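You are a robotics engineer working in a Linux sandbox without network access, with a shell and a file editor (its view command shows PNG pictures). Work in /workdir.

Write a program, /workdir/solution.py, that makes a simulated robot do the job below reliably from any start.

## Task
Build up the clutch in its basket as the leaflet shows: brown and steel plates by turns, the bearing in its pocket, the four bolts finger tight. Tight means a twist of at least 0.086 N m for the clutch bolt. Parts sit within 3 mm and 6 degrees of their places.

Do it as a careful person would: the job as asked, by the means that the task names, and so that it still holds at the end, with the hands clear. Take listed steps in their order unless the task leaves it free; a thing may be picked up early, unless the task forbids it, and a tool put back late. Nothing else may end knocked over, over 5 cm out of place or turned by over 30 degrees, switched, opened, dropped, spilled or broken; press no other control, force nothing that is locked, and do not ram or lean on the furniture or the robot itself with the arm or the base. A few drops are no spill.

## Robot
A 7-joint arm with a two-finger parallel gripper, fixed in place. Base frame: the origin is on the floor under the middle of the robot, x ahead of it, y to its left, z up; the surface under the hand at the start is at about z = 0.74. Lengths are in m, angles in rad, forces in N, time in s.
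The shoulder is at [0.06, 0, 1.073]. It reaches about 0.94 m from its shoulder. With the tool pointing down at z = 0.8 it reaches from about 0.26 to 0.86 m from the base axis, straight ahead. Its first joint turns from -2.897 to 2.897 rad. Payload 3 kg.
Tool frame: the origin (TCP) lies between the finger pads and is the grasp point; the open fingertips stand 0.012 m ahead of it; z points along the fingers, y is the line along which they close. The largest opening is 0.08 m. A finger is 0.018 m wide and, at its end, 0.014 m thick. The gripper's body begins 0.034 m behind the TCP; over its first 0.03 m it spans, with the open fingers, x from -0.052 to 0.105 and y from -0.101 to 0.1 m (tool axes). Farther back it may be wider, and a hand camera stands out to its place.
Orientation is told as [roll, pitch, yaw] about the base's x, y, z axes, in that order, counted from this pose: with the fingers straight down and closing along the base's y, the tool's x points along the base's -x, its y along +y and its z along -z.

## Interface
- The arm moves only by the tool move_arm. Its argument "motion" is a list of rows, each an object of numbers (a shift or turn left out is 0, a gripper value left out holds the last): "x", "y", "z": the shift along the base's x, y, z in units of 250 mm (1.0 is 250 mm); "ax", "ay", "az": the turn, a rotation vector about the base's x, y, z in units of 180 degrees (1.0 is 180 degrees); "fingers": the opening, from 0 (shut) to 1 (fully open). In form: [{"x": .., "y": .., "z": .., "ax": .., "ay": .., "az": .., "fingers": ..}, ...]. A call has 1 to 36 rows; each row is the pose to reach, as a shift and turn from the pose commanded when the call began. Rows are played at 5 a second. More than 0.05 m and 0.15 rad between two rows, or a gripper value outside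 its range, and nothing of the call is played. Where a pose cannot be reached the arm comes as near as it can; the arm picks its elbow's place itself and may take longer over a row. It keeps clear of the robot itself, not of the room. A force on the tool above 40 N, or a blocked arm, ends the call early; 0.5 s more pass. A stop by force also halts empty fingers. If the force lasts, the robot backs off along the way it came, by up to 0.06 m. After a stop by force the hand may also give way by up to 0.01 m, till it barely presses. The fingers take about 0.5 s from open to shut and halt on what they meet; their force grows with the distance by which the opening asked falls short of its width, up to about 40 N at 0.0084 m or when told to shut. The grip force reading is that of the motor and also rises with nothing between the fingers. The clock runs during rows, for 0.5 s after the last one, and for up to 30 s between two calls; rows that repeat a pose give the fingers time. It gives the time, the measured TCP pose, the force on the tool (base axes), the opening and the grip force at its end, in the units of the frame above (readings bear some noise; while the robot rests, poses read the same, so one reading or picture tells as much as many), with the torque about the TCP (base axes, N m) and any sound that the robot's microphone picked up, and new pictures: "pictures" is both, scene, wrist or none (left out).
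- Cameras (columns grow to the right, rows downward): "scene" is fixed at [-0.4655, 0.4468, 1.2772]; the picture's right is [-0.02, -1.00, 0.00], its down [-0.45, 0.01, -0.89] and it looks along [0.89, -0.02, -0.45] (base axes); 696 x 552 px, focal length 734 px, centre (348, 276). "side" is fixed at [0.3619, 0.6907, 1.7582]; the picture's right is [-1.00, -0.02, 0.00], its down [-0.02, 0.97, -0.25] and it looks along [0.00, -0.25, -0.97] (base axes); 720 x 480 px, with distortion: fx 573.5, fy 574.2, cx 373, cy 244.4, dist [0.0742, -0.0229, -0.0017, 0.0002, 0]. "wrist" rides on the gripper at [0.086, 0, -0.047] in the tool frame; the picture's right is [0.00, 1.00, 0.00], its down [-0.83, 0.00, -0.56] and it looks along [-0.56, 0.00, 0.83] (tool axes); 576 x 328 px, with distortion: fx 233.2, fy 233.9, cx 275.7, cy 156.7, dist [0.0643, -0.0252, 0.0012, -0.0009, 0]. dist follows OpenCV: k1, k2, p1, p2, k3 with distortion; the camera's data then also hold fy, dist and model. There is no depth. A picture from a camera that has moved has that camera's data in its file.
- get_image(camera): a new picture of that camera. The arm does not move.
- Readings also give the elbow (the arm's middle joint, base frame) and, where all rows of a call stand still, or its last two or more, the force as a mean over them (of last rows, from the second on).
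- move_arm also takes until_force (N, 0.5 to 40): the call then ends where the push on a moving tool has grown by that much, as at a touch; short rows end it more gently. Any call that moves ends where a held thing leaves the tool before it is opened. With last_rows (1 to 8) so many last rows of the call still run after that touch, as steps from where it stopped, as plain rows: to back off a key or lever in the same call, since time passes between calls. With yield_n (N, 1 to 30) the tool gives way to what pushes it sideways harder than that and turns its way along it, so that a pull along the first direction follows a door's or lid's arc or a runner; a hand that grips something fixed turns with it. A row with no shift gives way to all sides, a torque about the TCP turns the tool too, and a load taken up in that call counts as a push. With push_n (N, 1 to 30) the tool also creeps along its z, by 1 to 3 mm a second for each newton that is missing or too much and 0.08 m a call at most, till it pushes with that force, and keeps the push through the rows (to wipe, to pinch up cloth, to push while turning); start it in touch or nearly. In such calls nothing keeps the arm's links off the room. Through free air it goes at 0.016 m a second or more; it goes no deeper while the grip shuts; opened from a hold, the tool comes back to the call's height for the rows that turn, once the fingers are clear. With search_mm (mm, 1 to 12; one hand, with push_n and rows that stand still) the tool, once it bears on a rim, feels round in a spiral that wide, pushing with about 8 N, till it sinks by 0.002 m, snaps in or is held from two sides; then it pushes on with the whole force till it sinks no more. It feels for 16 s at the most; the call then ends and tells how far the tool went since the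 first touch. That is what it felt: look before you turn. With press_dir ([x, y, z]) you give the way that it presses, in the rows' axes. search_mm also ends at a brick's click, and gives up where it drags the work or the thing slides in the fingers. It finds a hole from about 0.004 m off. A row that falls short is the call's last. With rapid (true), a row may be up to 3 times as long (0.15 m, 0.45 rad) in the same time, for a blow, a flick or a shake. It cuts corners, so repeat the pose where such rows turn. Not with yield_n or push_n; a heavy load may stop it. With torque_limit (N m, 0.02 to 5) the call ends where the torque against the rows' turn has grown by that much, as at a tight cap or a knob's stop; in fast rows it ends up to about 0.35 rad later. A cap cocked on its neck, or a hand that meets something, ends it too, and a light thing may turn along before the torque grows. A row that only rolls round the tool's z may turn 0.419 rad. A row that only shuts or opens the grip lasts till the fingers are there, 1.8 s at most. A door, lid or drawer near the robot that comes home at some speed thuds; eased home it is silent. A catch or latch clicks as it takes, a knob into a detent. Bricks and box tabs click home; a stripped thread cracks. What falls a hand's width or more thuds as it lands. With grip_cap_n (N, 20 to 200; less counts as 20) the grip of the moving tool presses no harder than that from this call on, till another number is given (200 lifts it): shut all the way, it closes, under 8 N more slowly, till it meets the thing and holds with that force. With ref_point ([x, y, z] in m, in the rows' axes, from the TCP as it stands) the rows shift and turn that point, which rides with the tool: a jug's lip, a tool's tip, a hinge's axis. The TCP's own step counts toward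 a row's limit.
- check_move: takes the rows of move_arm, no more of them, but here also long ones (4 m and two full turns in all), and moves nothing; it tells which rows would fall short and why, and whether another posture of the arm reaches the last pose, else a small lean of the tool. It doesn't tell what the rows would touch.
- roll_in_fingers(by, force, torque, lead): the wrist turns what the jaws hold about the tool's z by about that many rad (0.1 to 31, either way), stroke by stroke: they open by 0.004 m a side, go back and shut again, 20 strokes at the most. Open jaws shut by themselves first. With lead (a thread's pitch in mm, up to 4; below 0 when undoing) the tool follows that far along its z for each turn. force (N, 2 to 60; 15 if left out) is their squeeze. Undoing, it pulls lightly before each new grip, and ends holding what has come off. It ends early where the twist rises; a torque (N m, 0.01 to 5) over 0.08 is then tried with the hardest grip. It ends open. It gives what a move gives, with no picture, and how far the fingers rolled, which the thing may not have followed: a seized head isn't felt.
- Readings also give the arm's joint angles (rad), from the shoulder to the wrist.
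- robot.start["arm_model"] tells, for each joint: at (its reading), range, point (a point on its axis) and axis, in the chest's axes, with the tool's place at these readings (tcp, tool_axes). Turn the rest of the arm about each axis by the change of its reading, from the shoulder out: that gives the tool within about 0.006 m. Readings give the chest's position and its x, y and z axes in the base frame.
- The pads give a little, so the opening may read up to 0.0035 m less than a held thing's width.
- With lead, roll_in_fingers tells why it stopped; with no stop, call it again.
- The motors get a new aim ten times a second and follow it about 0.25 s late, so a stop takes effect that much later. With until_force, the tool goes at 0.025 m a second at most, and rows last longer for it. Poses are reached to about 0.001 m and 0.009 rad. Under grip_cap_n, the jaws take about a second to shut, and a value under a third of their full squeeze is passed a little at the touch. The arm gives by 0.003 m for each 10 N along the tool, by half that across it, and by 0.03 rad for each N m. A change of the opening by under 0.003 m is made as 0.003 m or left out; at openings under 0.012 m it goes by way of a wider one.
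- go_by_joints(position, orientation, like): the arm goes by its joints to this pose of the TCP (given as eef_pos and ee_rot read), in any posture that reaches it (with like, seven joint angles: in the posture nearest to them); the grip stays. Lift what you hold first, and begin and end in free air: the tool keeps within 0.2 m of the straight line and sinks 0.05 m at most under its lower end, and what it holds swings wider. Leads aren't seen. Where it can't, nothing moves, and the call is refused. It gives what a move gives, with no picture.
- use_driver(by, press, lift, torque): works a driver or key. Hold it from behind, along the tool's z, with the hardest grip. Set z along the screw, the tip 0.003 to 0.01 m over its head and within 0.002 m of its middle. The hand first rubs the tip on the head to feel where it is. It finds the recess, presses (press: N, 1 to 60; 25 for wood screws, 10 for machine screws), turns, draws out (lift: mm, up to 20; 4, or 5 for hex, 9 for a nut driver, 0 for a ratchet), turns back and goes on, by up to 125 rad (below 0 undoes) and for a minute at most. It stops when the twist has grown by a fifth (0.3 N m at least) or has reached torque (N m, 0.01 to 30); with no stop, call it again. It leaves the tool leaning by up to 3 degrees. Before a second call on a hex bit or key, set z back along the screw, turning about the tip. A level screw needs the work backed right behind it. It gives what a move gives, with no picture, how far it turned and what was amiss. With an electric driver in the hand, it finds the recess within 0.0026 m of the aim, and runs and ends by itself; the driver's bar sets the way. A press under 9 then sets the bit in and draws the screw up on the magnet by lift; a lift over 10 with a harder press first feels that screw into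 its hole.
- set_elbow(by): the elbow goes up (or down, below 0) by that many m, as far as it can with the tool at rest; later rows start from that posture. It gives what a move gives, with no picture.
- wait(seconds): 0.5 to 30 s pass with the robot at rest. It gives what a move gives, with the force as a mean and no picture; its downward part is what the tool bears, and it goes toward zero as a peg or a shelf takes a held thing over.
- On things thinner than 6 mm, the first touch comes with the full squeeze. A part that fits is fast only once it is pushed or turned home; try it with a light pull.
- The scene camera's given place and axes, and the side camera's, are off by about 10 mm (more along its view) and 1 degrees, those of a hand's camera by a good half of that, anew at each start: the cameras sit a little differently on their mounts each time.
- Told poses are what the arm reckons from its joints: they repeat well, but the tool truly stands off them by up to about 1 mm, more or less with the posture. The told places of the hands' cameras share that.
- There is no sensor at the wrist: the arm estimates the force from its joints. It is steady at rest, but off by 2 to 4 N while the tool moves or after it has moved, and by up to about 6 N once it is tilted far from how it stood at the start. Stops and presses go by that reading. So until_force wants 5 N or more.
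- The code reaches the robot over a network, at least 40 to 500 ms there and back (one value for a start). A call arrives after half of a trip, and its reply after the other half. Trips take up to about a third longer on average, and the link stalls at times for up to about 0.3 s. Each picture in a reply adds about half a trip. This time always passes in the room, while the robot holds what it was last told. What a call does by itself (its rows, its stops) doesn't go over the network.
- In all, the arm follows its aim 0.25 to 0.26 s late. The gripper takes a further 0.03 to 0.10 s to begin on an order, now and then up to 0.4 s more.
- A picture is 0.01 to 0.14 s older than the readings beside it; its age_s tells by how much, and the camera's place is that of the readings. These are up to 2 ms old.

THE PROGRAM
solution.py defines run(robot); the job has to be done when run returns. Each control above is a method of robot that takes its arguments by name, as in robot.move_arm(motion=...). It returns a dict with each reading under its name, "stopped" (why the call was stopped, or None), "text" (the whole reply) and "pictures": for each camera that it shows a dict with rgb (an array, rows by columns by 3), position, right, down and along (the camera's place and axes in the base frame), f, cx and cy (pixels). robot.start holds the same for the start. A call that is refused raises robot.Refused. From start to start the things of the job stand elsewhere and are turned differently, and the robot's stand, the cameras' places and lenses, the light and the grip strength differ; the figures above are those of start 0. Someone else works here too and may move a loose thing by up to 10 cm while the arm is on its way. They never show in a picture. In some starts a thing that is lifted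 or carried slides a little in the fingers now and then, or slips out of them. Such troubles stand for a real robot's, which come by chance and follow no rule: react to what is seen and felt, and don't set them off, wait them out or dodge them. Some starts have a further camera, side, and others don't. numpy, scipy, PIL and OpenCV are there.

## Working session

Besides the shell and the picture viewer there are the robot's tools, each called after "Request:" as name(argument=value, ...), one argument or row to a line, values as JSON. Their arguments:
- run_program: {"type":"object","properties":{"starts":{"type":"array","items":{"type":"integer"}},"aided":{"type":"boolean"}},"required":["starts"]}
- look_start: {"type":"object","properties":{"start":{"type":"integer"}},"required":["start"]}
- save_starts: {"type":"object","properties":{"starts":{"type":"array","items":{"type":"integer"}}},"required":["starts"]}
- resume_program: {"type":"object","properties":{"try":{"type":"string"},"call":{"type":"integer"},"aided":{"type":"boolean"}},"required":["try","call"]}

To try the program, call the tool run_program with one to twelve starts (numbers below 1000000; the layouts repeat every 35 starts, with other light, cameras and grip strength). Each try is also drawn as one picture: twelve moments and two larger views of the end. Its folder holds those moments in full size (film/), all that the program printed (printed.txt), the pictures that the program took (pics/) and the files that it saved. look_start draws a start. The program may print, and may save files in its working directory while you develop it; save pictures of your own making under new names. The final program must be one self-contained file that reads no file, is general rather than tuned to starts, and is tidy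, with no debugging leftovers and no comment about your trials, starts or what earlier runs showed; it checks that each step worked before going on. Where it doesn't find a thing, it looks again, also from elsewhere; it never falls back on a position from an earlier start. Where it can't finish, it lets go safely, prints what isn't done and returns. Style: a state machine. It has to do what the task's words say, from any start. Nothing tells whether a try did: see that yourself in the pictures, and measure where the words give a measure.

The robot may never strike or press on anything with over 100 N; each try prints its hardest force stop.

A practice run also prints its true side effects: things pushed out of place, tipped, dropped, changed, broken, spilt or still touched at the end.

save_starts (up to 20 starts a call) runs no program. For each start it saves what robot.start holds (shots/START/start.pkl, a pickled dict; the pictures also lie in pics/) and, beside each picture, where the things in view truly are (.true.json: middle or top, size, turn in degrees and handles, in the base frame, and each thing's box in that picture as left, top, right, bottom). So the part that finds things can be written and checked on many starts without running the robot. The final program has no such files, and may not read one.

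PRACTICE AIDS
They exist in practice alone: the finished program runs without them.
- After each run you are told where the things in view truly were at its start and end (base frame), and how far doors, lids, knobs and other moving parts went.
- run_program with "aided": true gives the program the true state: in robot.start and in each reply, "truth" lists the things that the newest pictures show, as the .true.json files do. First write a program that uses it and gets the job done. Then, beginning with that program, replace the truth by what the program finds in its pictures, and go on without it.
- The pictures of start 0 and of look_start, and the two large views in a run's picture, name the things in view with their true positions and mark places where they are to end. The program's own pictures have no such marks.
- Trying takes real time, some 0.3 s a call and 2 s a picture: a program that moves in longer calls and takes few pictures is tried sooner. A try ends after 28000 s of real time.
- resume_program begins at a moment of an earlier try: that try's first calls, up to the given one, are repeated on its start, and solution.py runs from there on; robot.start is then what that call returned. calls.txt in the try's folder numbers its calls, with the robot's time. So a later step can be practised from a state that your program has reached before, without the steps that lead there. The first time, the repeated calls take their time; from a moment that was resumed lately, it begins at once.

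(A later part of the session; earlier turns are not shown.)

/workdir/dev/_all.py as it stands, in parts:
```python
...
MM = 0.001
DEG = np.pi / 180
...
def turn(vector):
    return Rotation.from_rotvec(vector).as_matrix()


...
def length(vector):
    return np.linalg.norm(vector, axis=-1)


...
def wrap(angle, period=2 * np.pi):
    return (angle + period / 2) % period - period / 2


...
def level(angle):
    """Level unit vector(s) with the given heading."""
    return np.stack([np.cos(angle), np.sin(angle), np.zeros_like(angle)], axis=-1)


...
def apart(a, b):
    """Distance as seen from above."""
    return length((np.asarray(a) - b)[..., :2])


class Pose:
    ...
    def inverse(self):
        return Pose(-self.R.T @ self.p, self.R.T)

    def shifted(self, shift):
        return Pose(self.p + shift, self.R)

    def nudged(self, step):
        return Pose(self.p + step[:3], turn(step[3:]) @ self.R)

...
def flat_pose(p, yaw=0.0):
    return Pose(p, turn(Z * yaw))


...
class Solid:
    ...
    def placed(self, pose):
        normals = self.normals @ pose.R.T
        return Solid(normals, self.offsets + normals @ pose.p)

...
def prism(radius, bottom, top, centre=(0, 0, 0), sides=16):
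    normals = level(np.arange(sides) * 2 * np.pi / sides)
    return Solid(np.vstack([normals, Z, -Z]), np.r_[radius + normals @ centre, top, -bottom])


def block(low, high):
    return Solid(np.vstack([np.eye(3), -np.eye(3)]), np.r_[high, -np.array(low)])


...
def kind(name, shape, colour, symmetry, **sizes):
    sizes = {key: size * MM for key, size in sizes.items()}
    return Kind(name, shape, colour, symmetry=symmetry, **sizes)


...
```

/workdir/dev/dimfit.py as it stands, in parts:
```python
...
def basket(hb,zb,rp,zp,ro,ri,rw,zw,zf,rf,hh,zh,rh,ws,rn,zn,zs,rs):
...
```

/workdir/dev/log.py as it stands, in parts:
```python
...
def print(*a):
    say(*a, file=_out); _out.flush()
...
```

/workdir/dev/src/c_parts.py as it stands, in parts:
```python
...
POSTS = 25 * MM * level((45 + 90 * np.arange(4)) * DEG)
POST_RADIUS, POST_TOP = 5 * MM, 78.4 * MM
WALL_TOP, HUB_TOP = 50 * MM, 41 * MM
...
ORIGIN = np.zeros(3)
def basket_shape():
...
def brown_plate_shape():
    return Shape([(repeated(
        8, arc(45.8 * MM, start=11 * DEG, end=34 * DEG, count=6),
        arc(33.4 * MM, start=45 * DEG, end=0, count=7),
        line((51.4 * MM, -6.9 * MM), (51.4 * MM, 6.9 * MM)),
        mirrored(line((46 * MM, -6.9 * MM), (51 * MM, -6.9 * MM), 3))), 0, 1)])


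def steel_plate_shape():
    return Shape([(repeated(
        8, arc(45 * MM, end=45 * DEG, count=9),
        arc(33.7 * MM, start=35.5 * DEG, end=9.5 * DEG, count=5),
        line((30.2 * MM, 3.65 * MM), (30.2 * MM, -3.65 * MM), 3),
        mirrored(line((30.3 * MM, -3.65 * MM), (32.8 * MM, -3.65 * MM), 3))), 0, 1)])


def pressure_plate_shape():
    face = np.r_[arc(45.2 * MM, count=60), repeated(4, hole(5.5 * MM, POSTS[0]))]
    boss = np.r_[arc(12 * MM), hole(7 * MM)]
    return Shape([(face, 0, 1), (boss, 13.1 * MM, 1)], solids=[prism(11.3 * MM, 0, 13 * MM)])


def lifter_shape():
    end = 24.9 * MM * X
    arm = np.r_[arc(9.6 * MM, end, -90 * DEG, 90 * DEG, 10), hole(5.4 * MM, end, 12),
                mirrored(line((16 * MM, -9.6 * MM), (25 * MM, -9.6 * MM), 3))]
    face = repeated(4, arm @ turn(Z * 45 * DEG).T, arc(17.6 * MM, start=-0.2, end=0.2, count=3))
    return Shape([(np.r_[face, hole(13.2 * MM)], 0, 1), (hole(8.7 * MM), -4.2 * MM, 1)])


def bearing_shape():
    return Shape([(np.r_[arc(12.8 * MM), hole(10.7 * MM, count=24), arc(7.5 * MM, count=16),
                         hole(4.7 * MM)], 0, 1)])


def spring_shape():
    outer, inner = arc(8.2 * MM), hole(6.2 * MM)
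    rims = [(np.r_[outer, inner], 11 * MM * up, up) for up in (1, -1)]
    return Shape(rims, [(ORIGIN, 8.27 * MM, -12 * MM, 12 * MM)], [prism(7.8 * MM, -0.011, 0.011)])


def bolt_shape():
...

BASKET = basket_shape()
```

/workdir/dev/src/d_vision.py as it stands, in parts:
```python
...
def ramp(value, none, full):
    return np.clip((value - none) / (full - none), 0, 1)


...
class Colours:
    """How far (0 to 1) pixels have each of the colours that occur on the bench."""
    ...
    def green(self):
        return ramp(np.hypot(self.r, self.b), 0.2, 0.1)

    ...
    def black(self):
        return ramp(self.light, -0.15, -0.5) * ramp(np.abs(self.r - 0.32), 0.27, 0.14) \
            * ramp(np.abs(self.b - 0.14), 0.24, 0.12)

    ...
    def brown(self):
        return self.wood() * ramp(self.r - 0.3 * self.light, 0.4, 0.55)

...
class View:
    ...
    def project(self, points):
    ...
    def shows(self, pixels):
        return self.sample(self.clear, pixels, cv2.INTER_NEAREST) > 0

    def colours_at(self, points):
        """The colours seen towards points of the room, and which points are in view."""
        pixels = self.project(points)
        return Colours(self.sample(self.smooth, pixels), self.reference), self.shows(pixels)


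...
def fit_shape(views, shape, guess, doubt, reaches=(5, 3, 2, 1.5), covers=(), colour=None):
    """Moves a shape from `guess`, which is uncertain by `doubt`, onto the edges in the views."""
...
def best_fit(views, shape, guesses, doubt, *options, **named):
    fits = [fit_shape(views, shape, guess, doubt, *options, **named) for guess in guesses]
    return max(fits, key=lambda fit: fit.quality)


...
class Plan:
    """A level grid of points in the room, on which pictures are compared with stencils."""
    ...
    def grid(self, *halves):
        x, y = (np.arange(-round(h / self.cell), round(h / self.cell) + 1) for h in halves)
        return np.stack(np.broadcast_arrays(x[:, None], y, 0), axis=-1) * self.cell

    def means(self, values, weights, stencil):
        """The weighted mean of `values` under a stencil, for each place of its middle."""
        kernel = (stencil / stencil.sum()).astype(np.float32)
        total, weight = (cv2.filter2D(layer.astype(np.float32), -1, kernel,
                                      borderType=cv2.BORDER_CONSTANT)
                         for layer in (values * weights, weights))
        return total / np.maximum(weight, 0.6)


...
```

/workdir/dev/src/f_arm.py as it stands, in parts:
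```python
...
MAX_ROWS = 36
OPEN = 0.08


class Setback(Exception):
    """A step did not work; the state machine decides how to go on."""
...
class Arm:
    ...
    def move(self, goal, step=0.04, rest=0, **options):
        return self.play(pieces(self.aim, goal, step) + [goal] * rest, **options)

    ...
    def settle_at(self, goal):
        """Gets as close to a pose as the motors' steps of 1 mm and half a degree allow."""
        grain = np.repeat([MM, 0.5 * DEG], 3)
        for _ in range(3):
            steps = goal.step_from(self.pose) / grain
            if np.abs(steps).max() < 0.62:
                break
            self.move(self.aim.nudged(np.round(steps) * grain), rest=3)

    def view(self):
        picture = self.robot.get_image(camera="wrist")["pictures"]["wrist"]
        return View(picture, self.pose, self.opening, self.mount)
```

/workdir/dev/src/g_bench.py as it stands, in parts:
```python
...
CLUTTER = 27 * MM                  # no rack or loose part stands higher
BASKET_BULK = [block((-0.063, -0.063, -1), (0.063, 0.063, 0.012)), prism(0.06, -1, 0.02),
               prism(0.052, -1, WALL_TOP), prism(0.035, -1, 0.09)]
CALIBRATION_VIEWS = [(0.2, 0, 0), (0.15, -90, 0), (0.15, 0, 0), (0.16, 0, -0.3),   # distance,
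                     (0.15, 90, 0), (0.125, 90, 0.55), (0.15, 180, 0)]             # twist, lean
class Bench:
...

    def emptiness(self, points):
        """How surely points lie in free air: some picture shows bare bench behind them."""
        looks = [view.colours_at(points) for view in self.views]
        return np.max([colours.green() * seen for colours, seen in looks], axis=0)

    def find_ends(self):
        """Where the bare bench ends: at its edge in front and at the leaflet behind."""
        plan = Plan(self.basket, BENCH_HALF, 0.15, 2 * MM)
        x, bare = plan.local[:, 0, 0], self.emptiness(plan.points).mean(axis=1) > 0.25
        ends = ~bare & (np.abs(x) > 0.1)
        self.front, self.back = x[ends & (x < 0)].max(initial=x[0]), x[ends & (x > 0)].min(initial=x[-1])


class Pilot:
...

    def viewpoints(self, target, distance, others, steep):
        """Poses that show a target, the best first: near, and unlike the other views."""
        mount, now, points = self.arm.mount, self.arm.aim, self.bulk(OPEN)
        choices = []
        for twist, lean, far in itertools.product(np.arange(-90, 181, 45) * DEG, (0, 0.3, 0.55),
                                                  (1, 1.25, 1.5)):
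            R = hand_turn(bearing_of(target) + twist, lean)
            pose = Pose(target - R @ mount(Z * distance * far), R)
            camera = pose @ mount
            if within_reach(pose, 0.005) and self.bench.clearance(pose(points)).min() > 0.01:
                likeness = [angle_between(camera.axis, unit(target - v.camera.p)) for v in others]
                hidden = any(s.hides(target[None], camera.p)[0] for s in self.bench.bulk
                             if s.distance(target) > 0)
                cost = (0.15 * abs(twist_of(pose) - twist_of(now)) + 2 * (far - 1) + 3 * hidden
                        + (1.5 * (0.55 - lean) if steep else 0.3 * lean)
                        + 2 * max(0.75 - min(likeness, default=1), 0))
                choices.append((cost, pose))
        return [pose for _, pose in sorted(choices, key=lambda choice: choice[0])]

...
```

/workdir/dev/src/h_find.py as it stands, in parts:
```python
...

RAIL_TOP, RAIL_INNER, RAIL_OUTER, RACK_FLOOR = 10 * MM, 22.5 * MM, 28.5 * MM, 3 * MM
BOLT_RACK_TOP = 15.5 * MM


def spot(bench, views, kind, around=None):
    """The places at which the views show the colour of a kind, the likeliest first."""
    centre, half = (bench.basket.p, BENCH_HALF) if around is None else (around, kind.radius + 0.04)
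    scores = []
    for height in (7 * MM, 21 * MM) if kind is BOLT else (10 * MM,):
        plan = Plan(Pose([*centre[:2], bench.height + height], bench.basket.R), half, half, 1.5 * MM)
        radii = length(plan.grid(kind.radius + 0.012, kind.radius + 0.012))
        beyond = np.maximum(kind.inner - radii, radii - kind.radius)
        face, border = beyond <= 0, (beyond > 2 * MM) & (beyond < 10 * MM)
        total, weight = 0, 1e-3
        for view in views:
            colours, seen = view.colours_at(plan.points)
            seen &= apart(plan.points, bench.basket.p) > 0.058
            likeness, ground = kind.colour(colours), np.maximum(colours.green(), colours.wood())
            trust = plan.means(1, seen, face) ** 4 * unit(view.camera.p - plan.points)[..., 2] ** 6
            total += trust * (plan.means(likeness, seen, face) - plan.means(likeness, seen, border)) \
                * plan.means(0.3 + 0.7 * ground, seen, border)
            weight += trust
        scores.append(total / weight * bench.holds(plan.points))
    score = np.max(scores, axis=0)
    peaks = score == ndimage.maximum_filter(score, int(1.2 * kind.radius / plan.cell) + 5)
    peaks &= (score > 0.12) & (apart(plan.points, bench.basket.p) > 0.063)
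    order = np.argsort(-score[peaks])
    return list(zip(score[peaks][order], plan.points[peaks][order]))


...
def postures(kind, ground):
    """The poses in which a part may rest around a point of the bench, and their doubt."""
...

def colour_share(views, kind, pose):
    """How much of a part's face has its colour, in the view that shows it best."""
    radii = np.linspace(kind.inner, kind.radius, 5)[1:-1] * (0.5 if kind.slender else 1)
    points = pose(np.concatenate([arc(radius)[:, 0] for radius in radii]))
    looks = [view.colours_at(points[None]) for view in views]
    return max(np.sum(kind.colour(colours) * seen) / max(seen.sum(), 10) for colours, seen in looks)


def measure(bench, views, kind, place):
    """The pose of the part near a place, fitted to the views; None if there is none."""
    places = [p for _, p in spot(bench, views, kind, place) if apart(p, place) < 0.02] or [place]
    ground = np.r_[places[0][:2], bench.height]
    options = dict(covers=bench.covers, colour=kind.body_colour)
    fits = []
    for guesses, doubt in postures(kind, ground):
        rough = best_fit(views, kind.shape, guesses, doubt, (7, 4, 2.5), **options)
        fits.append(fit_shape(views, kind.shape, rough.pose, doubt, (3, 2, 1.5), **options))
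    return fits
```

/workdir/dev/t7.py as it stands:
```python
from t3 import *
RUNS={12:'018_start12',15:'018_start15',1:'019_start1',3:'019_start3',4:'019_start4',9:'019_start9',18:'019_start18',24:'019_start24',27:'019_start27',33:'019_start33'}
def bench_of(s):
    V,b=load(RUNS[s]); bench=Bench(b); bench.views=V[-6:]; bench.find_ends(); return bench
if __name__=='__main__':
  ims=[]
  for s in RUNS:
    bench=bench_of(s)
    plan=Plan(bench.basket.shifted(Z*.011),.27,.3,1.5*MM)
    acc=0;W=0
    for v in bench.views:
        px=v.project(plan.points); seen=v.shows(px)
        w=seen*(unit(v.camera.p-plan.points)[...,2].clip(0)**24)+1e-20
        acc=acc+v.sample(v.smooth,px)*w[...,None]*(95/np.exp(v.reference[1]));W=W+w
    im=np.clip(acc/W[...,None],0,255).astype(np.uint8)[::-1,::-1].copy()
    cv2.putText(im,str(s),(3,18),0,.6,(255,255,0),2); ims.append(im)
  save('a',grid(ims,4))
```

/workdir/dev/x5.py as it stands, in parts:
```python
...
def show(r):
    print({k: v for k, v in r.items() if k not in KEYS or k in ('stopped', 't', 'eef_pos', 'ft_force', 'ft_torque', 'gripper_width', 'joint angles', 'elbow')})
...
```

```bash
cd /workdir/dev; grep -h -i -E "rolled|stroke" ../runs/01[5-7]*/log.txt | head -12 | cut -c1-420; cat x7.py; cat ../runs/017_start0/log.txt | cut -c1-200 | tail -30
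```

```text
def yaws(robot):
    r = robot.move_arm(motion=[{}], pictures='wrist')
    return [(t['yaw'], t['foot_top_z']) for t in r['truth'] if ('bolt' in t['name'] or 'lifter' in t['name']) and t['centre'][2] > 0.8]
def profile(robot, arm, n):
    arm.set_fingers(0); arm.move(arm.aim, rest=2)
    for k in range(n):
        v = []
        for j in range(10):
            arm.move(arm.aim.spun(3 * DEG), rest=1); v.append(arm.reply['ft_torque'][2])
            if arm.reply.get('sound') or 'crack' in arm.reply['text']: print(arm.reply['text'])
        print('>', round(arm.pose.yaw / DEG, 1), np.round([np.mean(v), np.std(v)], 3) * 1e3, round(arm.opening * 1e3, 1), yaws(robot), arm.reply['ft_force'])
    arm.set_fingers(0.02)
def run(robot):
    arm, basket = setup(robot)
    try:
        for k in range(3):
            home = Pose(basket(POSTS[0] + Z * (0.0862 + 0.012)), hand_turn(basket.yaw + (45 + 66) * DEG))
            arm.move(home, rest=3); arm.settle_at(home)
            profile(robot, arm, 6)
            bolt_height(arm, basket, 0)
    finally:
        dump((basket.p, basket.yaw, arm.mount.p, arm.mount.R))
   [t 1078.6 n2 p [420.2 507.7 838.9] err [   -0.2     0.6     3.5    -3.5    -4.8 -2507.4] F [1.9, -0.4, -1.3] w 11.7 g 40  ]
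   [t 1079.6 n2 p [420.3 507.7 838.8] err [   -0.1     0.6     3.4   -13.2    -6.  -2507. ] F [0.4, 0.1, -1.3] w 11.7 g 39  ]
   [t 1080.7 n2 p [420.4 507.8 838.8] err [   -0.      0.7     3.4   -10.1    -6.7 -2510.6] F [0.1, 0.7, -1.7] w 11.7 g 40  ]
   [t 1081.7 n2 p [420.3 507.7 838.9] err [   -0.1     0.6     3.5    -6.3    -2.  -2512.3] F [-0.1, 0.2, -1.4] w 12.0 g 40  ]
> -143.9 [115.  51.] 12.0 [(135.0, [0.813, 0.819]), (34.0, [0.807, 0.83])] [-0.1, 0.2, -1.4]
   [t 1083.6 n2 p [420.4 507.7 838.9] err [   -0.      0.6     3.5    -5.7    -4.3 -2509.9] F [-0.6, 0.2, -1.3] w 12.0 g 40  ]
   [t 1084.6 n2 p [420.4 507.7 838.9] err [   -0.      0.6     3.5    -2.8    -6.  -2510.6] F [-0.4, 0.3, -1.3] w 11.7 g 40  ]
   [t 1085.6 n2 p [420.9 507.5 839. ] err [    0.5     0.4     3.6    -4.4    -6.  -2514.2] F [0.7, -0.4, -1.2] w 11.7 g 40  ]
   [t 1086.7 n2 p [420.6 507.7 838.9] err [    0.2     0.6     3.5    -9.5     1.7 -2513.9] F [-0.1, 1.7, -1.2] w 11.7 g 40  ]
   [t 1087.7 n2 p [420.6 507.7 838.9] err [    0.2     0.6     3.5    -9.3    -0.5 -2519.5] F [0.5, 2.2, -0.8] w 11.4 g 40  ]
   [t 1088.7 n2 p [420.6 507.7 838.9] err [    0.2     0.6     3.5    -6.6    -5.3 -2517.1] F [0.4, 0.5, -0.9] w 11.2 g 40  ]
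   [t 1089.7 n2 p [420.5 507.6 839. ] err [    0.1     0.5     3.6    -4.      0.2 -2515.8] F [0.2, 1.0, -1.2] w 11.2 g 40  ]
   [t 1090.8 n2 p [420.5 507.6 839. ] err [    0.1     0.5     3.6    -4.4    -3.5 -2513.4] F [0.8, 1.3, -1.0] w 10.9 g 40  ]
   [t 1091.8 n2 p [420.6 507.3 839. ] err [    0.2     0.2     3.6    -1.8     5.6 -2519.1] F [1.4, 0.4, -1.2] w 10.9 g 40  ]
   [t 1092.8 n2 p [420.5 507.3 839. ] err [    0.1     0.2     3.6    -1.5     5.7 -2515.7] F [1.3, 0.3, -1.8] w 10.9 g 40  ]
> -174.1 [-89.  96.] 10.9 [(135.0, [0.813, 0.819]), (35.0, [0.807, 0.83])] [1.3, 0.3, -1.8]
   [t 1094.7 n2 p [420.5 507.3 839. ] err [    0.1     0.2     3.6    -1.5     4.5 -2512.3] F [1.0, -0.7, -1.6] w 10.9 g 40  ]
   [t 1095.7 n2 p [420.5 507.3 839. ] err [    0.1     0.2     3.6    -0.9     5.8 -2509. ] F [1.1, 0.0, -2.1] w 10.9 g 40  ]
   [t 1096.8 n2 p [420.5 507.5 839. ] err [    0.1     0.4     3.6     0.9     2.5 -2505.6] F [1.3, 0.6, -1.9] w 10.7 g 40  ]
   [t 1097.8 n2 p [420.5 507.5 839. ] err [    0.1     0.4     3.6    -6.      2.7 -2508.3] F [1.0, 0.3, -2.1] w 10.9 g 40  ]
   [t 1098.8 n2 p [420.4 507.5 839. ] err [   -0.      0.4     3.6    -7.1     0.6 -2508.9] F [0.7, 0.1, -2.0] w 10.9 g 40  ]
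   [t 1099.8 n2 p [420.5 507.4 839. ] err [    0.1     0.3     3.6    -5.4     9.2 -2510.5] F [1.0, -0.1, -2.5] w 11.2 g 40  ]
   [t 1100.9 n2 p [420.4 507.5 839. ] err [   -0.      0.4     3.6    -5.5     3.6 -2508.2] F [1.6, 0.3, -2.0] w 11.4 g 40  ]
   [t 1101.9 n2 p [420.3 507.4 838.8] err [   -0.1     0.3     3.4    -6.9     1.7 -2504.8] F [1.7, 0.5, -1.8] w 11.4 g 40  ]
   [t 1102.9 n2 p [420.4 507.3 838.8] err [   -0.      0.2     3.4    -3.5     6.2 -2507.5] F [1.6, 0.5, -1.6] w 11.7 g 40  ]
   [t 1103.9 n2 p [420.3 507.4 838.8] err [   -0.1     0.3     3.4    -5.8     3.4 -2512.1] F [1.5, 0.3, -1.5] w 11.7 g 40  ]
> 156.1 [103.  63.] 11.7 [(135.0, [0.813, 0.819]), (30.0, [0.807, 0.83])] [1.5, 0.3, -1.5]
   [t 1106.0 n2 p [420.3 507.4 838.9] err [   -0.1     0.3     3.5    -4.9     4.4 -2512.1] F [1.6, 0.5, -1.5] w 19.8 g 0  ]
   [view 2]
bolt height [17.69 17.73 78.29] 0.459203623761091 tips at 86.6981
```

```bash
cd /workdir/dev; grep -h -i -E "roll" ../runs/01[3-7]*/log.txt ../runs/01[3-7]*/printed.txt | head -8 | cut -c1-600
cat > src/e_kinds.py <<'E'


# ---------------------------------------------------------- kinds of parts

@dataclass(eq=False)
class Kind:
    """How a kind of part looks and how it is held.  Heights count from its shape's origin."""
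    name: str
    shape: Shape
    colour: object     # of the ring that it shows from above
    symmetry: int      # how many of its turns are alike; 0 if it is round
    quality: float     # the least with which a fit counts as this part
    inner: float       # radii of that ring
    radius: float
    foot: float        # how far down it reaches
    tips: float        # the height of the fingertips that hold it
    width: float       # the opening at which they meet it
    room: float        # the opening with which they pass it

    @property
    def ring(self):
        """Whether it is held from inside."""
        return self.room < self.width

    @property
    def slender(self):
        """Whether it can lie on its side."""
        return self.radius < 10 * MM

    @property
    def body_colour(self):
        """The colour that tells its outline from other edges, if it has such a one."""
        return self.colour if self.slender else None


def kind_of_part(*traits, **sizes):
    return Kind(*traits, **{name: size * MM for name, size in sizes.items()})


BROWN = kind_of_part("brown plate", brown_plate_shape(), Colours.brown, 8, 0.5,
                     inner=33.4, radius=45.8, foot=3, tips=-5.5, width=41.1, room=31)
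STEEL = kind_of_part("steel plate", steel_plate_shape(), Colours.grey, 8, 0.56,
                     inner=33, radius=45, foot=2, tips=-5.5, width=34.6, room=26)
PRESSURE = kind_of_part("pressure plate", pressure_plate_shape(), Colours.grey, 4, 0.56,
                        inner=0, radius=45, foot=5, tips=6, width=23, room=34)
SPRING = kind_of_part("spring", spring_shape(), Colours.red, 0, 0.4,
                      inner=0, radius=8.3, foot=12, tips=3, width=15.8, room=25)
LIFTER = kind_of_part("lifter plate", lifter_shape(), Colours.gold, 4, 0.5,
                      inner=0, radius=33, foot=6, tips=-5, width=42.9, room=54)
BEARING = kind_of_part("bearing", bearing_shape(), Colours.grey, 0, 0.5,
                       inner=0, radius=13, foot=10, tips=-4.5, width=24.7, room=34)
BOLT = kind_of_part("bolt", bolt_shape(), Colours.black, 0, 0.32,
                    inner=0, radius=7, foot=12.3, tips=6.5, width=11.5, room=22)


@dataclass(eq=False)
class Seat:
    """Where a part goes, in the basket's axes."""
    kind: Kind
    place: np.ndarray    # of its origin
    guided: float        # from this height down it is guided and may be let go
    floor: float         # the fingers have to stay above this

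    @property
    def obstacles(self):
        return [*BASKET_FOOT, prism(0.052, -1, min(self.floor, WALL_TOP)),
                prism(0.035, -1, self.floor), *(prism(POST_RADIUS, -1, POST_TOP, p, 8) for p in POSTS)]


def seat_for(kind, height, guided, floor, post=ORIGIN):
    return Seat(kind, post + Z * height * MM, guided * MM, floor * MM)


SEATS = [    # in the leaflet's order
    *(seat_for(STEEL if k % 2 else BROWN, 29.6 + 2.5 * k - 0.5 * (k % 2), 52, 43) for k in range(7)),
    seat_for(PRESSURE, 49.4, 77, 50),
    *(seat_for(SPRING, 61.3, 83, 62.3, post) for post in POSTS),
    seat_for(LIFTER, 79, 81.5, 62.3),
    seat_for(BEARING, 85, 87, 78.5),
    *(seat_for(BOLT, 78.4, 87, 84.5, post) for post in POSTS[[0, 2, 1, 3]])]
BORE = seat_for(BOLT, 85, 94.5, 89)      # the bearing's bore, in which a bolt is stood upright
E
python3 - <<'E'
p='src/c_parts.py'; s=open(p).read()
s=s.replace('''BASKET = basket_shape()
''','''BASKET = basket_shape()
BASKET_FOOT = [block((-0.062, -0.062, -1), (0.062, 0.062, 0.008)), prism(0.0595, -1, 0.0195),
               *(prism(4.5 * MM, -1, 0.0115, 3.055 * post, 6) for post in POSTS)]
BASKET_BULK = [*BASKET_FOOT, prism(0.052, -1, WALL_TOP), prism(0.035, -1, 0.09)]
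''')
open(p,'w').write(s)
p='src/g_bench.py'; s=open(p).read()
a=s.index('BASKET_BULK = [');b=s.index('CALIBRATION_VIEWS = ')
s=s[:a]+s[b:]
a=s.index('    def emptiness(');b=s.index('    def find_ends')
s=s[:a]+'''    def emptiness(self, points, views=None):
        """How surely points lie in free air: a picture shows bench or a low rack behind them."""
        over_racks = points[..., 2] > self.height + BOLT_RACK_TOP + 1.5 * MM
        looks = [view.colours_at(points) for view in views or self.views]
        return np.max([seen * np.maximum(colours.green(), colours.wood() * over_racks)
                       for colours, seen in looks], axis=0)

'''+s[b:]
s=s.replace('''CALIBRATION_VIEWS = ''','''BOLT_RACK_TOP = 15.5 * MM
CALIBRATION_VIEWS = ''',1)
s=s.replace('''    def viewpoints(''','''    def lower(self, drop):
        """Goes straight down till it touches something; tells how far short it stopped."""
        goal = self.arm.aim.shifted(-Z * drop)
        self.arm.move(goal, 3 * MM, rest=2, until_force=TOUCH)
        return self.arm.pose.p[2] - goal.p[2]

    def rise(self, lift):
        if self.arm.move(self.arm.aim.shifted(Z * lift), 0.01, rest=1):
            raise Setback(f"the hand was stopped on its way up: {self.arm.reply['stopped']}")

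    def viewpoints(''')
open(p,'w').write(s)
p='src/f_arm.py'; s=open(p).read()
s=s.replace("OPEN = 0.08\n","OPEN = 0.08\nTOUCH = 8.0                             # N\n")
s=s.replace('''            self.move(self.aim.nudged(np.round(steps) * grain), rest=3)
''','''            if self.move(self.aim.nudged(np.round(steps) * grain), rest=3):
                raise Setback(f"the hand met something: {self.reply['stopped']}")
''')
open(p,'w').write(s)
p='src/h_find.py'; s=open(p).read()
s=s.replace('''RAIL_TOP, RAIL_INNER, RAIL_OUTER, RACK_FLOOR = 10 * MM, 22.5 * MM, 28.5 * MM, 3 * MM
BOLT_RACK_TOP = 15.5 * MM
''','''RAIL_TOP, RAIL_INNER, RAIL_OUTER, RACK_FLOOR = 10 * MM, 23 * MM, 29 * MM, 3.5 * MM
''')
s=s.replace("    order = np.argsort(-score[peaks])\n    return list(zip(score[peaks][order], plan.points[peaks][order]))","    return list(plan.points[peaks][np.argsort(-score[peaks])])")
a=s.index('def colour_share')
s=s[:a]+'''def measure(bench, views, kind, place):
    """The pose of the part that the views show near a place; None if there is none."""
    places = [p for p in spot(bench, views, kind, place) if apart(p, place) < 0.02]
    if not places:
        return None
    options, best = dict(covers=bench.covers, colour=kind.body_colour), None
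    for guesses, doubt in postures(kind, np.r_[places[0][:2], bench.height]):
        rough = best_fit(views, kind.shape, guesses, doubt, (7, 4, 2.5), **options)
        fit = fit_shape(views, kind.shape, rough.pose, doubt, (3, 2, 1.5), **options)
        if best is None or fit.quality > best.quality + 0.04:
            best = fit
    print(f"   measure {kind.name} q {best.quality:.2f} at {bench.basket.inverse()(best.pose.p) * 1e3} tilt {best.pose.tilt / DEG:.1f}")  #DEV
    return best.pose if best.quality > kind.quality else None


def sight(bench, views, kind):
    """The poses of the parts of a kind that pictures of the whole bench show."""
    poses = []
    for place in spot(bench, views, kind)[:7]:
        showing = [view for view in views if view.shows(view.project(place[None]))[0]]
        showing.sort(key=lambda view: length(view.camera.p - place))
        pose = measure(bench, showing[:2], kind, place) if showing else None
        if pose is not None and all(apart(pose.p, other.p) > kind.radius for other in poses):
            poses.append(pose)
    return poses


def find_rack(bench, views, part):
    """The rails and the floor of the rack under a plate, as solids; none if it lies on none."""
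    plan = Plan(flat_pose([*part.p[:2], bench.height + RAIL_TOP]), 0.12, 0.12, 1.5 * MM)
    looks = [view.colours_at(plan.points) for view in views]
    wood = np.min([np.where(seen, colours.wood(), 1) for colours, seen in looks], axis=0)
    known = np.any([seen for _, seen in looks], axis=0) & (np.abs(length(plan.local) - 0.041) > 0.011)
    patch, best = plan.grid(0.062, 0.062), (0.35, None)
    for yaw in np.arange(0, 180, 3) * DEG:
        along, across, _ = np.moveaxis(np.abs(patch @ turn(Z * yaw)), -1, 0)
        inside = (along < 0.045) & (across < RAIL_OUTER)
        beside = (along < 0.045) & (across > RAIL_OUTER) & (across < RAIL_OUTER + 0.012)
        score = plan.means(wood, known, inside, 0.3) - plan.means(wood, known, beside, 0.3)
        score *= (length(plan.local) < 0.11) & (np.abs(plan.local @ level(yaw + np.pi / 2)) < 0.075)
        if score.max() > best[0]:
            best = score.max(), flat_pose(plan.points.reshape(-1, 3)[score.argmax()] - Z * RAIL_TOP, yaw)
    if best[1] is None:
        return []
    print(f"   rack {best[0]:.2f} at {bench.basket.inverse()(best[1].p) * 1e3} yaw {wrap(best[1].yaw - bench.basket.yaw, np.pi) / DEG:.0f}")  #DEV
    spans = [(-RAIL_OUTER, -RAIL_INNER, RAIL_TOP), (RAIL_INNER, RAIL_OUTER, RAIL_TOP),
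             (-RAIL_OUTER, RAIL_OUTER, RACK_FLOOR)]
    return [block((-1, a, -1), (1, b, top)).placed(best[1]) for a, b, top in spans]
'''
open(p,'w').write(s)
p='src/d_vision.py'; s=open(p).read()
s=s.replace("def means(self, values, weights, stencil):","def means(self, values, weights, stencil, least=0.6):").replace("np.maximum(weight, 0.6)","np.maximum(weight, least)")
open(p,'w').write(s)
E
cat > t13.py <<'E'
from t7 import *
import time
for s in RUNS:
    bench=bench_of(s); print(s)
    for k in (BROWN,STEEL):
      import _all
      _all.print=lambda *a:None
      P=sight(bench,bench.views,k)
      for p in P:
        V=sorted([v for v in bench.views if v.shows(v.project(p.p[None]))[0]],key=lambda v:length(v.camera.p-p.p))[:2]
        _all.print=lambda a:print(a.replace('   ',' '),end=' |')
        t0=time.time(); r=find_rack(bench,V,p)
        if not r: print('none',bench.basket.inverse()(p.p)*1e3,end='')
      print(round(time.time()-t0,1))
E
python3 t13.py
```

```text
{'stopped': None, 't': 592.6, 'eef_pos': [0.4201, 0.5067, 0.8415], 'ft_force': [1.5, 0.6, -2.1], 'mean force': [1.37, 0.58, -2.04], 'ft_torque': [-0.13, 0.16, -0.03], 'gripper_width': 0.0211, 'joint angles': [0.852, 0.541, 0.106, 1.948, -0.127, 0.651, -0.536], 'elbow': [0.2072, 0.181, 1.3019], 'fingers rolled': 9.407, 'strokes': 5}
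{'stopped': None, 't': 629.9, 'eef_pos': [0.4201, 0.5076, 0.8402], 'ft_force': [2.4, 0.8, -0.6], 'mean force': [2.38, 0.77, -0.7], 'ft_torque': [-0.18, 0.37, 0.0], 'gripper_width': 0.019, 'joint angles': [0.853, 0.546, 0.108, 1.941, -0.147, 0.658, -0.527], 'elbow': [0.207, 0.1821, 1.3], 'fingers rolled': 9.407, 'strokes': 5}
{'stopped': None, 't': 667.4, 'eef_pos': [0.4203, 0.5072, 0.8388], 'ft_force': [1.3, 1.2, -1.2], 'mean force': [1.32, 1.07, -1.27], 'ft_torque': [-0.1, -0.02, -0.07], 'gripper_width': 0.019, 'joint angles': [0.855, 0.548, 0.105, 1.941, -0.136, 0.656, -0.545], 'elbow': [0.207, 0.183, 1.3], 'fingers rolled': 9.407, 'strokes': 5}
{'stopped': None, 't': 705.6, 'eef_pos': [0.42, 0.507, 0.8371], 'ft_force': [1.2, 1.2, -1.0], 'mean force': [1.17, 1.14, -0.96], 'ft_torque': [-0.17, 0.17, -0.08], 'gripper_width': 0.0192, 'joint angles': [0.852, 0.552, 0.112, 1.943, -0.168, 0.651, -0.539], 'elbow': [0.208, 0.183, 1.2989], 'fingers rolled': 9.407, 'strokes': 5}
{'stopped': 'the twist at the wrist rose to the torque asked for', 't': 720.2, 'eef_pos': [0.4202, 0.5068, 0.8368], 'ft_force': [3.6, 1.8, -0.7], 'mean force': [3.62, 1.74, -0.65], 'ft_torque': [-0.08, 0.35, 0.05], 'gripper_width': 0.019, 'joint angles': [0.775, 0.56, 0.19, 1.937, -0.227, 0.661, -0.775], 'elbow': [0.2179, 0.1758, 1.298], 'fingers rolled': 0.663, 'strokes': 2}
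fingers rolled: 0.663
{'stopped': 'the twist at the wrist rose to the torque asked for', 't': 724.8, 'eef_pos': [0.4205, 0.5068, 0.8383], 'ft_force': [2.0, 1.2, -0.9], 'mean force': [2.01, 1.11, -0.89], 'ft_torque': [-0.22, 0.2, 0.0], 'gripper_width': 0.019, 'joint angles': [0.822, 0.548, 0.133, 1.95, -0.106, 0.641, -0.393], 'elbow': [0.212, 0.179, 1.3001], 'fingers rolled': 0.838, 'strokes': 2}
{'stopped': 'the twist at the wrist rose to the torque asked for', 't': 743.3, 'eef_pos': [0.4208, 0.5072, 0.8383], 'ft_force': [2.0, 0.7, -1.0], 'mean force': [2.02, 0.63, -0.97], 'ft_torque': [-0.17, 0.2, -0.11], 'gripper_width': 0.02, 'joint angles': [0.956, 0.548, -0.005, 1.937, 0.005, 0.656, 0.429], 'elbow': [0.196, 0.192, 1.3001], 'fingers rolled': 1.466, 'strokes': 2}
12
 rack 0.95 at [-147.35  5.98  0.  ] yaw -90 | rack 0.98 at [ 16.69 221.44 0.  ] yaw 0 | rack 0.98 at [120.02 222.13 0.  ] yaw 0 | rack 0.98 at [-145.16  220.17  0.  ] yaw 0 |0.4
 rack 0.97 at [ -97.05 -226.2   0.  ] yaw 0 | rack 0.99 at [ -64.83 -225.89  0.  ] yaw 0 | rack 0.98 at [  97.78 -226.25  0.  ] yaw 0 |0.4
15
 rack 0.98 at [-145.64 -2.38  0.  ] yaw 90 | rack 0.98 at [120.21 221.43 0.  ] yaw -0 | rack 0.98 at [-12.79 221.91 0.  ] yaw 87 | rack 0.98 at [-160.07  223.18  0.  ] yaw 90 |0.4
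 rack 0.98 at [-142.62 -225.8   0.  ] yaw -0 | rack 0.98 at [  43.13 -226.66  0.  ] yaw -0 | rack 0.97 at [  66.85 -226.75  0.  ] yaw -0 |0.4
1
 rack 0.99 at [-148.4  11.94  0.  ] yaw 42 | rack 0.98 at [119.58 221.65 0.  ] yaw 87 | rack 0.98 at [-13.24 221.8  0.  ] yaw 87 | rack 0.98 at [-145.66  221.52  0.  ] yaw 87 |0.4
 rack 0.96 at [ -47.14 -225.87  0.  ] yaw 0 | rack 0.98 at [-143.3  -227.75  0.  ] yaw -3 | rack 0.96 at [  93.08 -226.78  0.  ] yaw -3 |0.4
3
 rack 0.99 at [-146.41 -3.39  0.  ] yaw 90 | rack 0.98 at [120.28 221.36 0.  ] yaw -0 | rack 0.98 at [ -4.69 221.61 0.  ] yaw -0 | rack 0.98 at [-143.28  221.57  0.  ] yaw -0 |0.4
 rack 0.98 at [  43.14 -226.  0.  ] yaw -0 | rack 0.99 at [-141.51 -225.26  0.  ] yaw -0 | rack 0.97 at [  76.06 -226.17  0.  ] yaw -0 |0.4
4
 rack 0.99 at [-145.44  -12.81  0.  ] yaw -87 | rack 0.97 at [120.12 221.61 0.  ] yaw 87 | rack 0.97 at [-145.77  221.19  0.  ] yaw 0 | rack 0.98 at [ -3.95 220.04 0.  ] yaw 3 |0.4
 rack 0.98 at [-152.63 -224.13  0.  ] yaw -3 | rack 0.99 at [ 5.17 -226.2   0.  ] yaw 0 | rack 0.97 at [  69.62 -225.07  0.  ] yaw 0 |0.4
9
 rack 0.98 at [ 86.17 221.32 0.  ] yaw 0 | rack 0.98 at [ 74.43 221.37 0.  ] yaw 0 | rack 0.99 at [-146.96  5.76  0.  ] yaw -90 | rack 0.98 at [-145.77  221.84  0.  ] yaw 0 |0.4
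 rack 0.99 at [-114.39 -226.22  0.  ] yaw 0 | rack 0.99 at [ -22.49 -226.2   0.  ] yaw 87 | rack 0.98 at [  67.84 -225.75  0.  ] yaw 0 |0.4
18
 rack 0.96 at [-146.44 -1.58  0.  ] yaw -90 | rack 0.99 at [-14.37 221.68 0.  ] yaw 0 | rack 0.98 at [-143.06  221.32  0.  ] yaw 0 | rack 0.98 at [114.88 220.3  0.  ] yaw 0 |0.4
 rack 0.99 at [ -64.29 -225.82  0.  ] yaw 0 | rack 0.98 at [-108.29 -225.61  0.  ] yaw 0 | rack 0.97 at [ 106.51 -225.26  0.  ] yaw 0 |0.4
24
 rack 0.99 at [-146.68  0.36  0.  ] yaw -42 | rack 0.98 at [119.99 222.09 0.  ] yaw 0 | rack 0.98 at [-15.01 222.19 0.  ] yaw 0 | rack 0.98 at [-145.57  221.83  0.  ] yaw 87 |0.4
 rack 0.96 at [  81.18 -225.33  0.  ] yaw 0 | rack 0.97 at [-101.93 -225.27  0.  ] yaw 0 | rack 0.98 at [  20.54 -225.81  0.  ] yaw 0 |0.4
27
 rack 0.98 at [ 84.29 220.81 0.  ] yaw -0 | rack 1.00 at [-146.01 -0.32  0.  ] yaw 90 | rack 0.98 at [-142.63  221.12  0.  ] yaw -0 | rack 0.99 at [-14.28 221.19 0.  ] yaw -0 |0.4
 rack 0.99 at [  53.4  -226.73  0.  ] yaw -0 | rack 0.98 at [-113.22 -226.62  0.  ] yaw -0 | rack 0.99 at [  68.97 -226.67  0.  ] yaw -0 |0.4
33
 rack 0.99 at [-146.79 -0.13  0.  ] yaw 90 | rack 0.98 at [113.02 221.03 0.  ] yaw -0 | rack 0.97 at [-118.61  221.53  0.  ] yaw -0 | rack 0.99 at [-25.1  221.19 0.  ] yaw -0 |0.4
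 rack 0.98 at [-154.99 -228.19  0.  ] yaw 3 | rack 0.98 at [  31.94 -226.04  0.  ] yaw -0 | rack 0.98 at [  64.56 -226.23  0.  ] yaw -0 |0.4
```

```bash
cd /workdir/dev; python3 - <<'E'
p='src/h_find.py'; s=open(p).read()
a=s.index('def find_rack')
s=s[:a]+'''def find_rack(bench, views, part):
    """The rails and the floor of the rack under a plate, as solids; none if it lies on none."""
    plan = Plan(flat_pose([*part.p[:2], bench.height + RAIL_TOP]), 0.12, 0.12, 1.5 * MM)
    points, evidence = part.inverse()(plan.points), 0
    for view in views:
        ray = part.inverse()(view.camera.p) - points
        behind_plate = np.abs(length(points - ray * points[..., 2:] / ray[..., 2:]) - 0.0395) < 0.0075
        colours, seen = view.colours_at(plan.points)
        bare = np.maximum(colours.green(), colours.black()) * (1 - colours.wood())
        evidence += (colours.wood() - colours.brown() - 2 * bare) * (seen & ~behind_plate) / len(views)
    patch, best = plan.grid(0.06, 0.06), (0.1, None)
    for yaw in np.arange(0, 180, 3) * DEG:
        along, across, _ = np.moveaxis(np.abs(patch @ turn(Z * yaw)), -1, 0)
        inside = ramp(along, 0.046, 0.044) * ramp(across - RAIL_OUTER, MM, -MM)
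        score = plan.means(evidence, np.ones_like(evidence), inside)
        score *= (length(plan.local) < 0.075) & (np.abs(plan.local @ level(yaw + np.pi / 2)) < 0.06)
        if score.max() > best[0]:
            best = score.max(), flat_pose(plan.points.reshape(-1, 3)[score.argmax()] - Z * RAIL_TOP, yaw)
    if best[1] is None:
        return []
    print(f"   rack {best[0]:.2f} at {bench.basket.inverse()(best[1].p) * 1e3} yaw {wrap(best[1].yaw - bench.basket.yaw, np.pi) / DEG:.0f}")  #DEV
    spans = [(-RAIL_OUTER, -RAIL_INNER, RAIL_TOP), (RAIL_INNER, RAIL_OUTER, RAIL_TOP),
             (-RAIL_OUTER, RAIL_OUTER, RACK_FLOOR)]
    return [block((-1, a, -1), (1, b, top)).placed(best[1]) for a, b, top in spans]
'''
open(p,'w').write(s)
p='src/d_vision.py'; s=open(p).read()
s=s.replace("def means(self, values, weights, stencil, least=0.6):","def means(self, values, weights, stencil):").replace("np.maximum(weight, least)","np.maximum(weight, 0.6)")
open(p,'w').write(s)
E
sed -i 's/print(a.replace(.   .,. .),end/print(re.sub(r"\\.\\d*(?=[ \\]])| +0\\. *(?=\\])|at |rack|yaw ","",a[8:].replace("0.","",1)).replace("  "," "),end/; s/^import time/import time,re/' t13.py; python3 t13.py
```

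```text
12
34 [-147  3] -90 |50 [-36 221] 0 |61 [ 92 222] 0 |61 [-116 221] 0 |0.2
35 [-101 -226] 0 |54 [ 68 -225] 0 |33 [ 114 -213] 36 |0.2
15
35 [-145  -0] 90 |46 [ 94 221] -0 |53 [-36 221] -0 |64 [-133 222] -0 |0.2
32 [-117 -225] -0 |43 [ -47 -225] -0 |67 [ 96 -226] -0 |0.2
1
30 [-148   5] -90 |56 [ 45 221] 0 |47 [-38 221] 0 |57 [-121 222] 0 |0.2
24 [ -80 -224] -3 |11 [-109 -225] 0 |35 [ 79 -225] 0 |0.2
3
44 [-146  0] 90 |59 [ 94 221] -0 |52 [-32 221] -0 |61 [-115  221] -0 |0.2
60 [ 19 -225] -0 |47 [-113 -225] -0 |74 [ 95 -226] -0 |0.2
4
42 [-146  -1] -90 |42 [ 96 221] 0 |59 [-111 221] 0 |49 [-32 221] 0 |0.2
35 [-118 -226] 0 |46 [ -52 -226] 0 |46 [ 72 -226] 0 |0.2
9
49 [111 221] 0 |69 [-30 218] -9 |35 [-146  3] -90 |59 [-107 221] 0 |0.2
30 [-116 -226] 0 |49 [ -50 -226] 0 |53 [ 72 -225] 0 |0.2
18
37 [-146  -1] -90 |50 [-35 221] 0 |64 [-113 221] 0 |38 [ 92 221] 0 |0.2
56 [ -43 -225] 0 |39 [-123 -225] 0 |69 [ 84 -226] 0 |0.2
24
38 [-146  0] -90 |53 [ 90 222] 0 |44 [-38 222] 0 |54 [-115 221] 0 |0.2
63 [ 81 -225] 0 |51 [ -95 -225] 0 |51 [ -53 -226] 0 |0.2
27
35 [ 94 220] -0 |40 [-146  -0] 90 |60 [-117 221] -0 |51 [-35 221] -0 |0.2
53 [ -59 -226] -0 |38 [-119 -226] -0 |73 [ 77 -226] -0 |0.2
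33
44 [-146  -0] 90 |55 [113 221] -0 |54 [-118 221] -0 |46 [-43 222] -0 |0.2
46 [-125 -226] -0 |50 [ -56 -227] -0 |74 [ 70 -226] -0 |0.2
```

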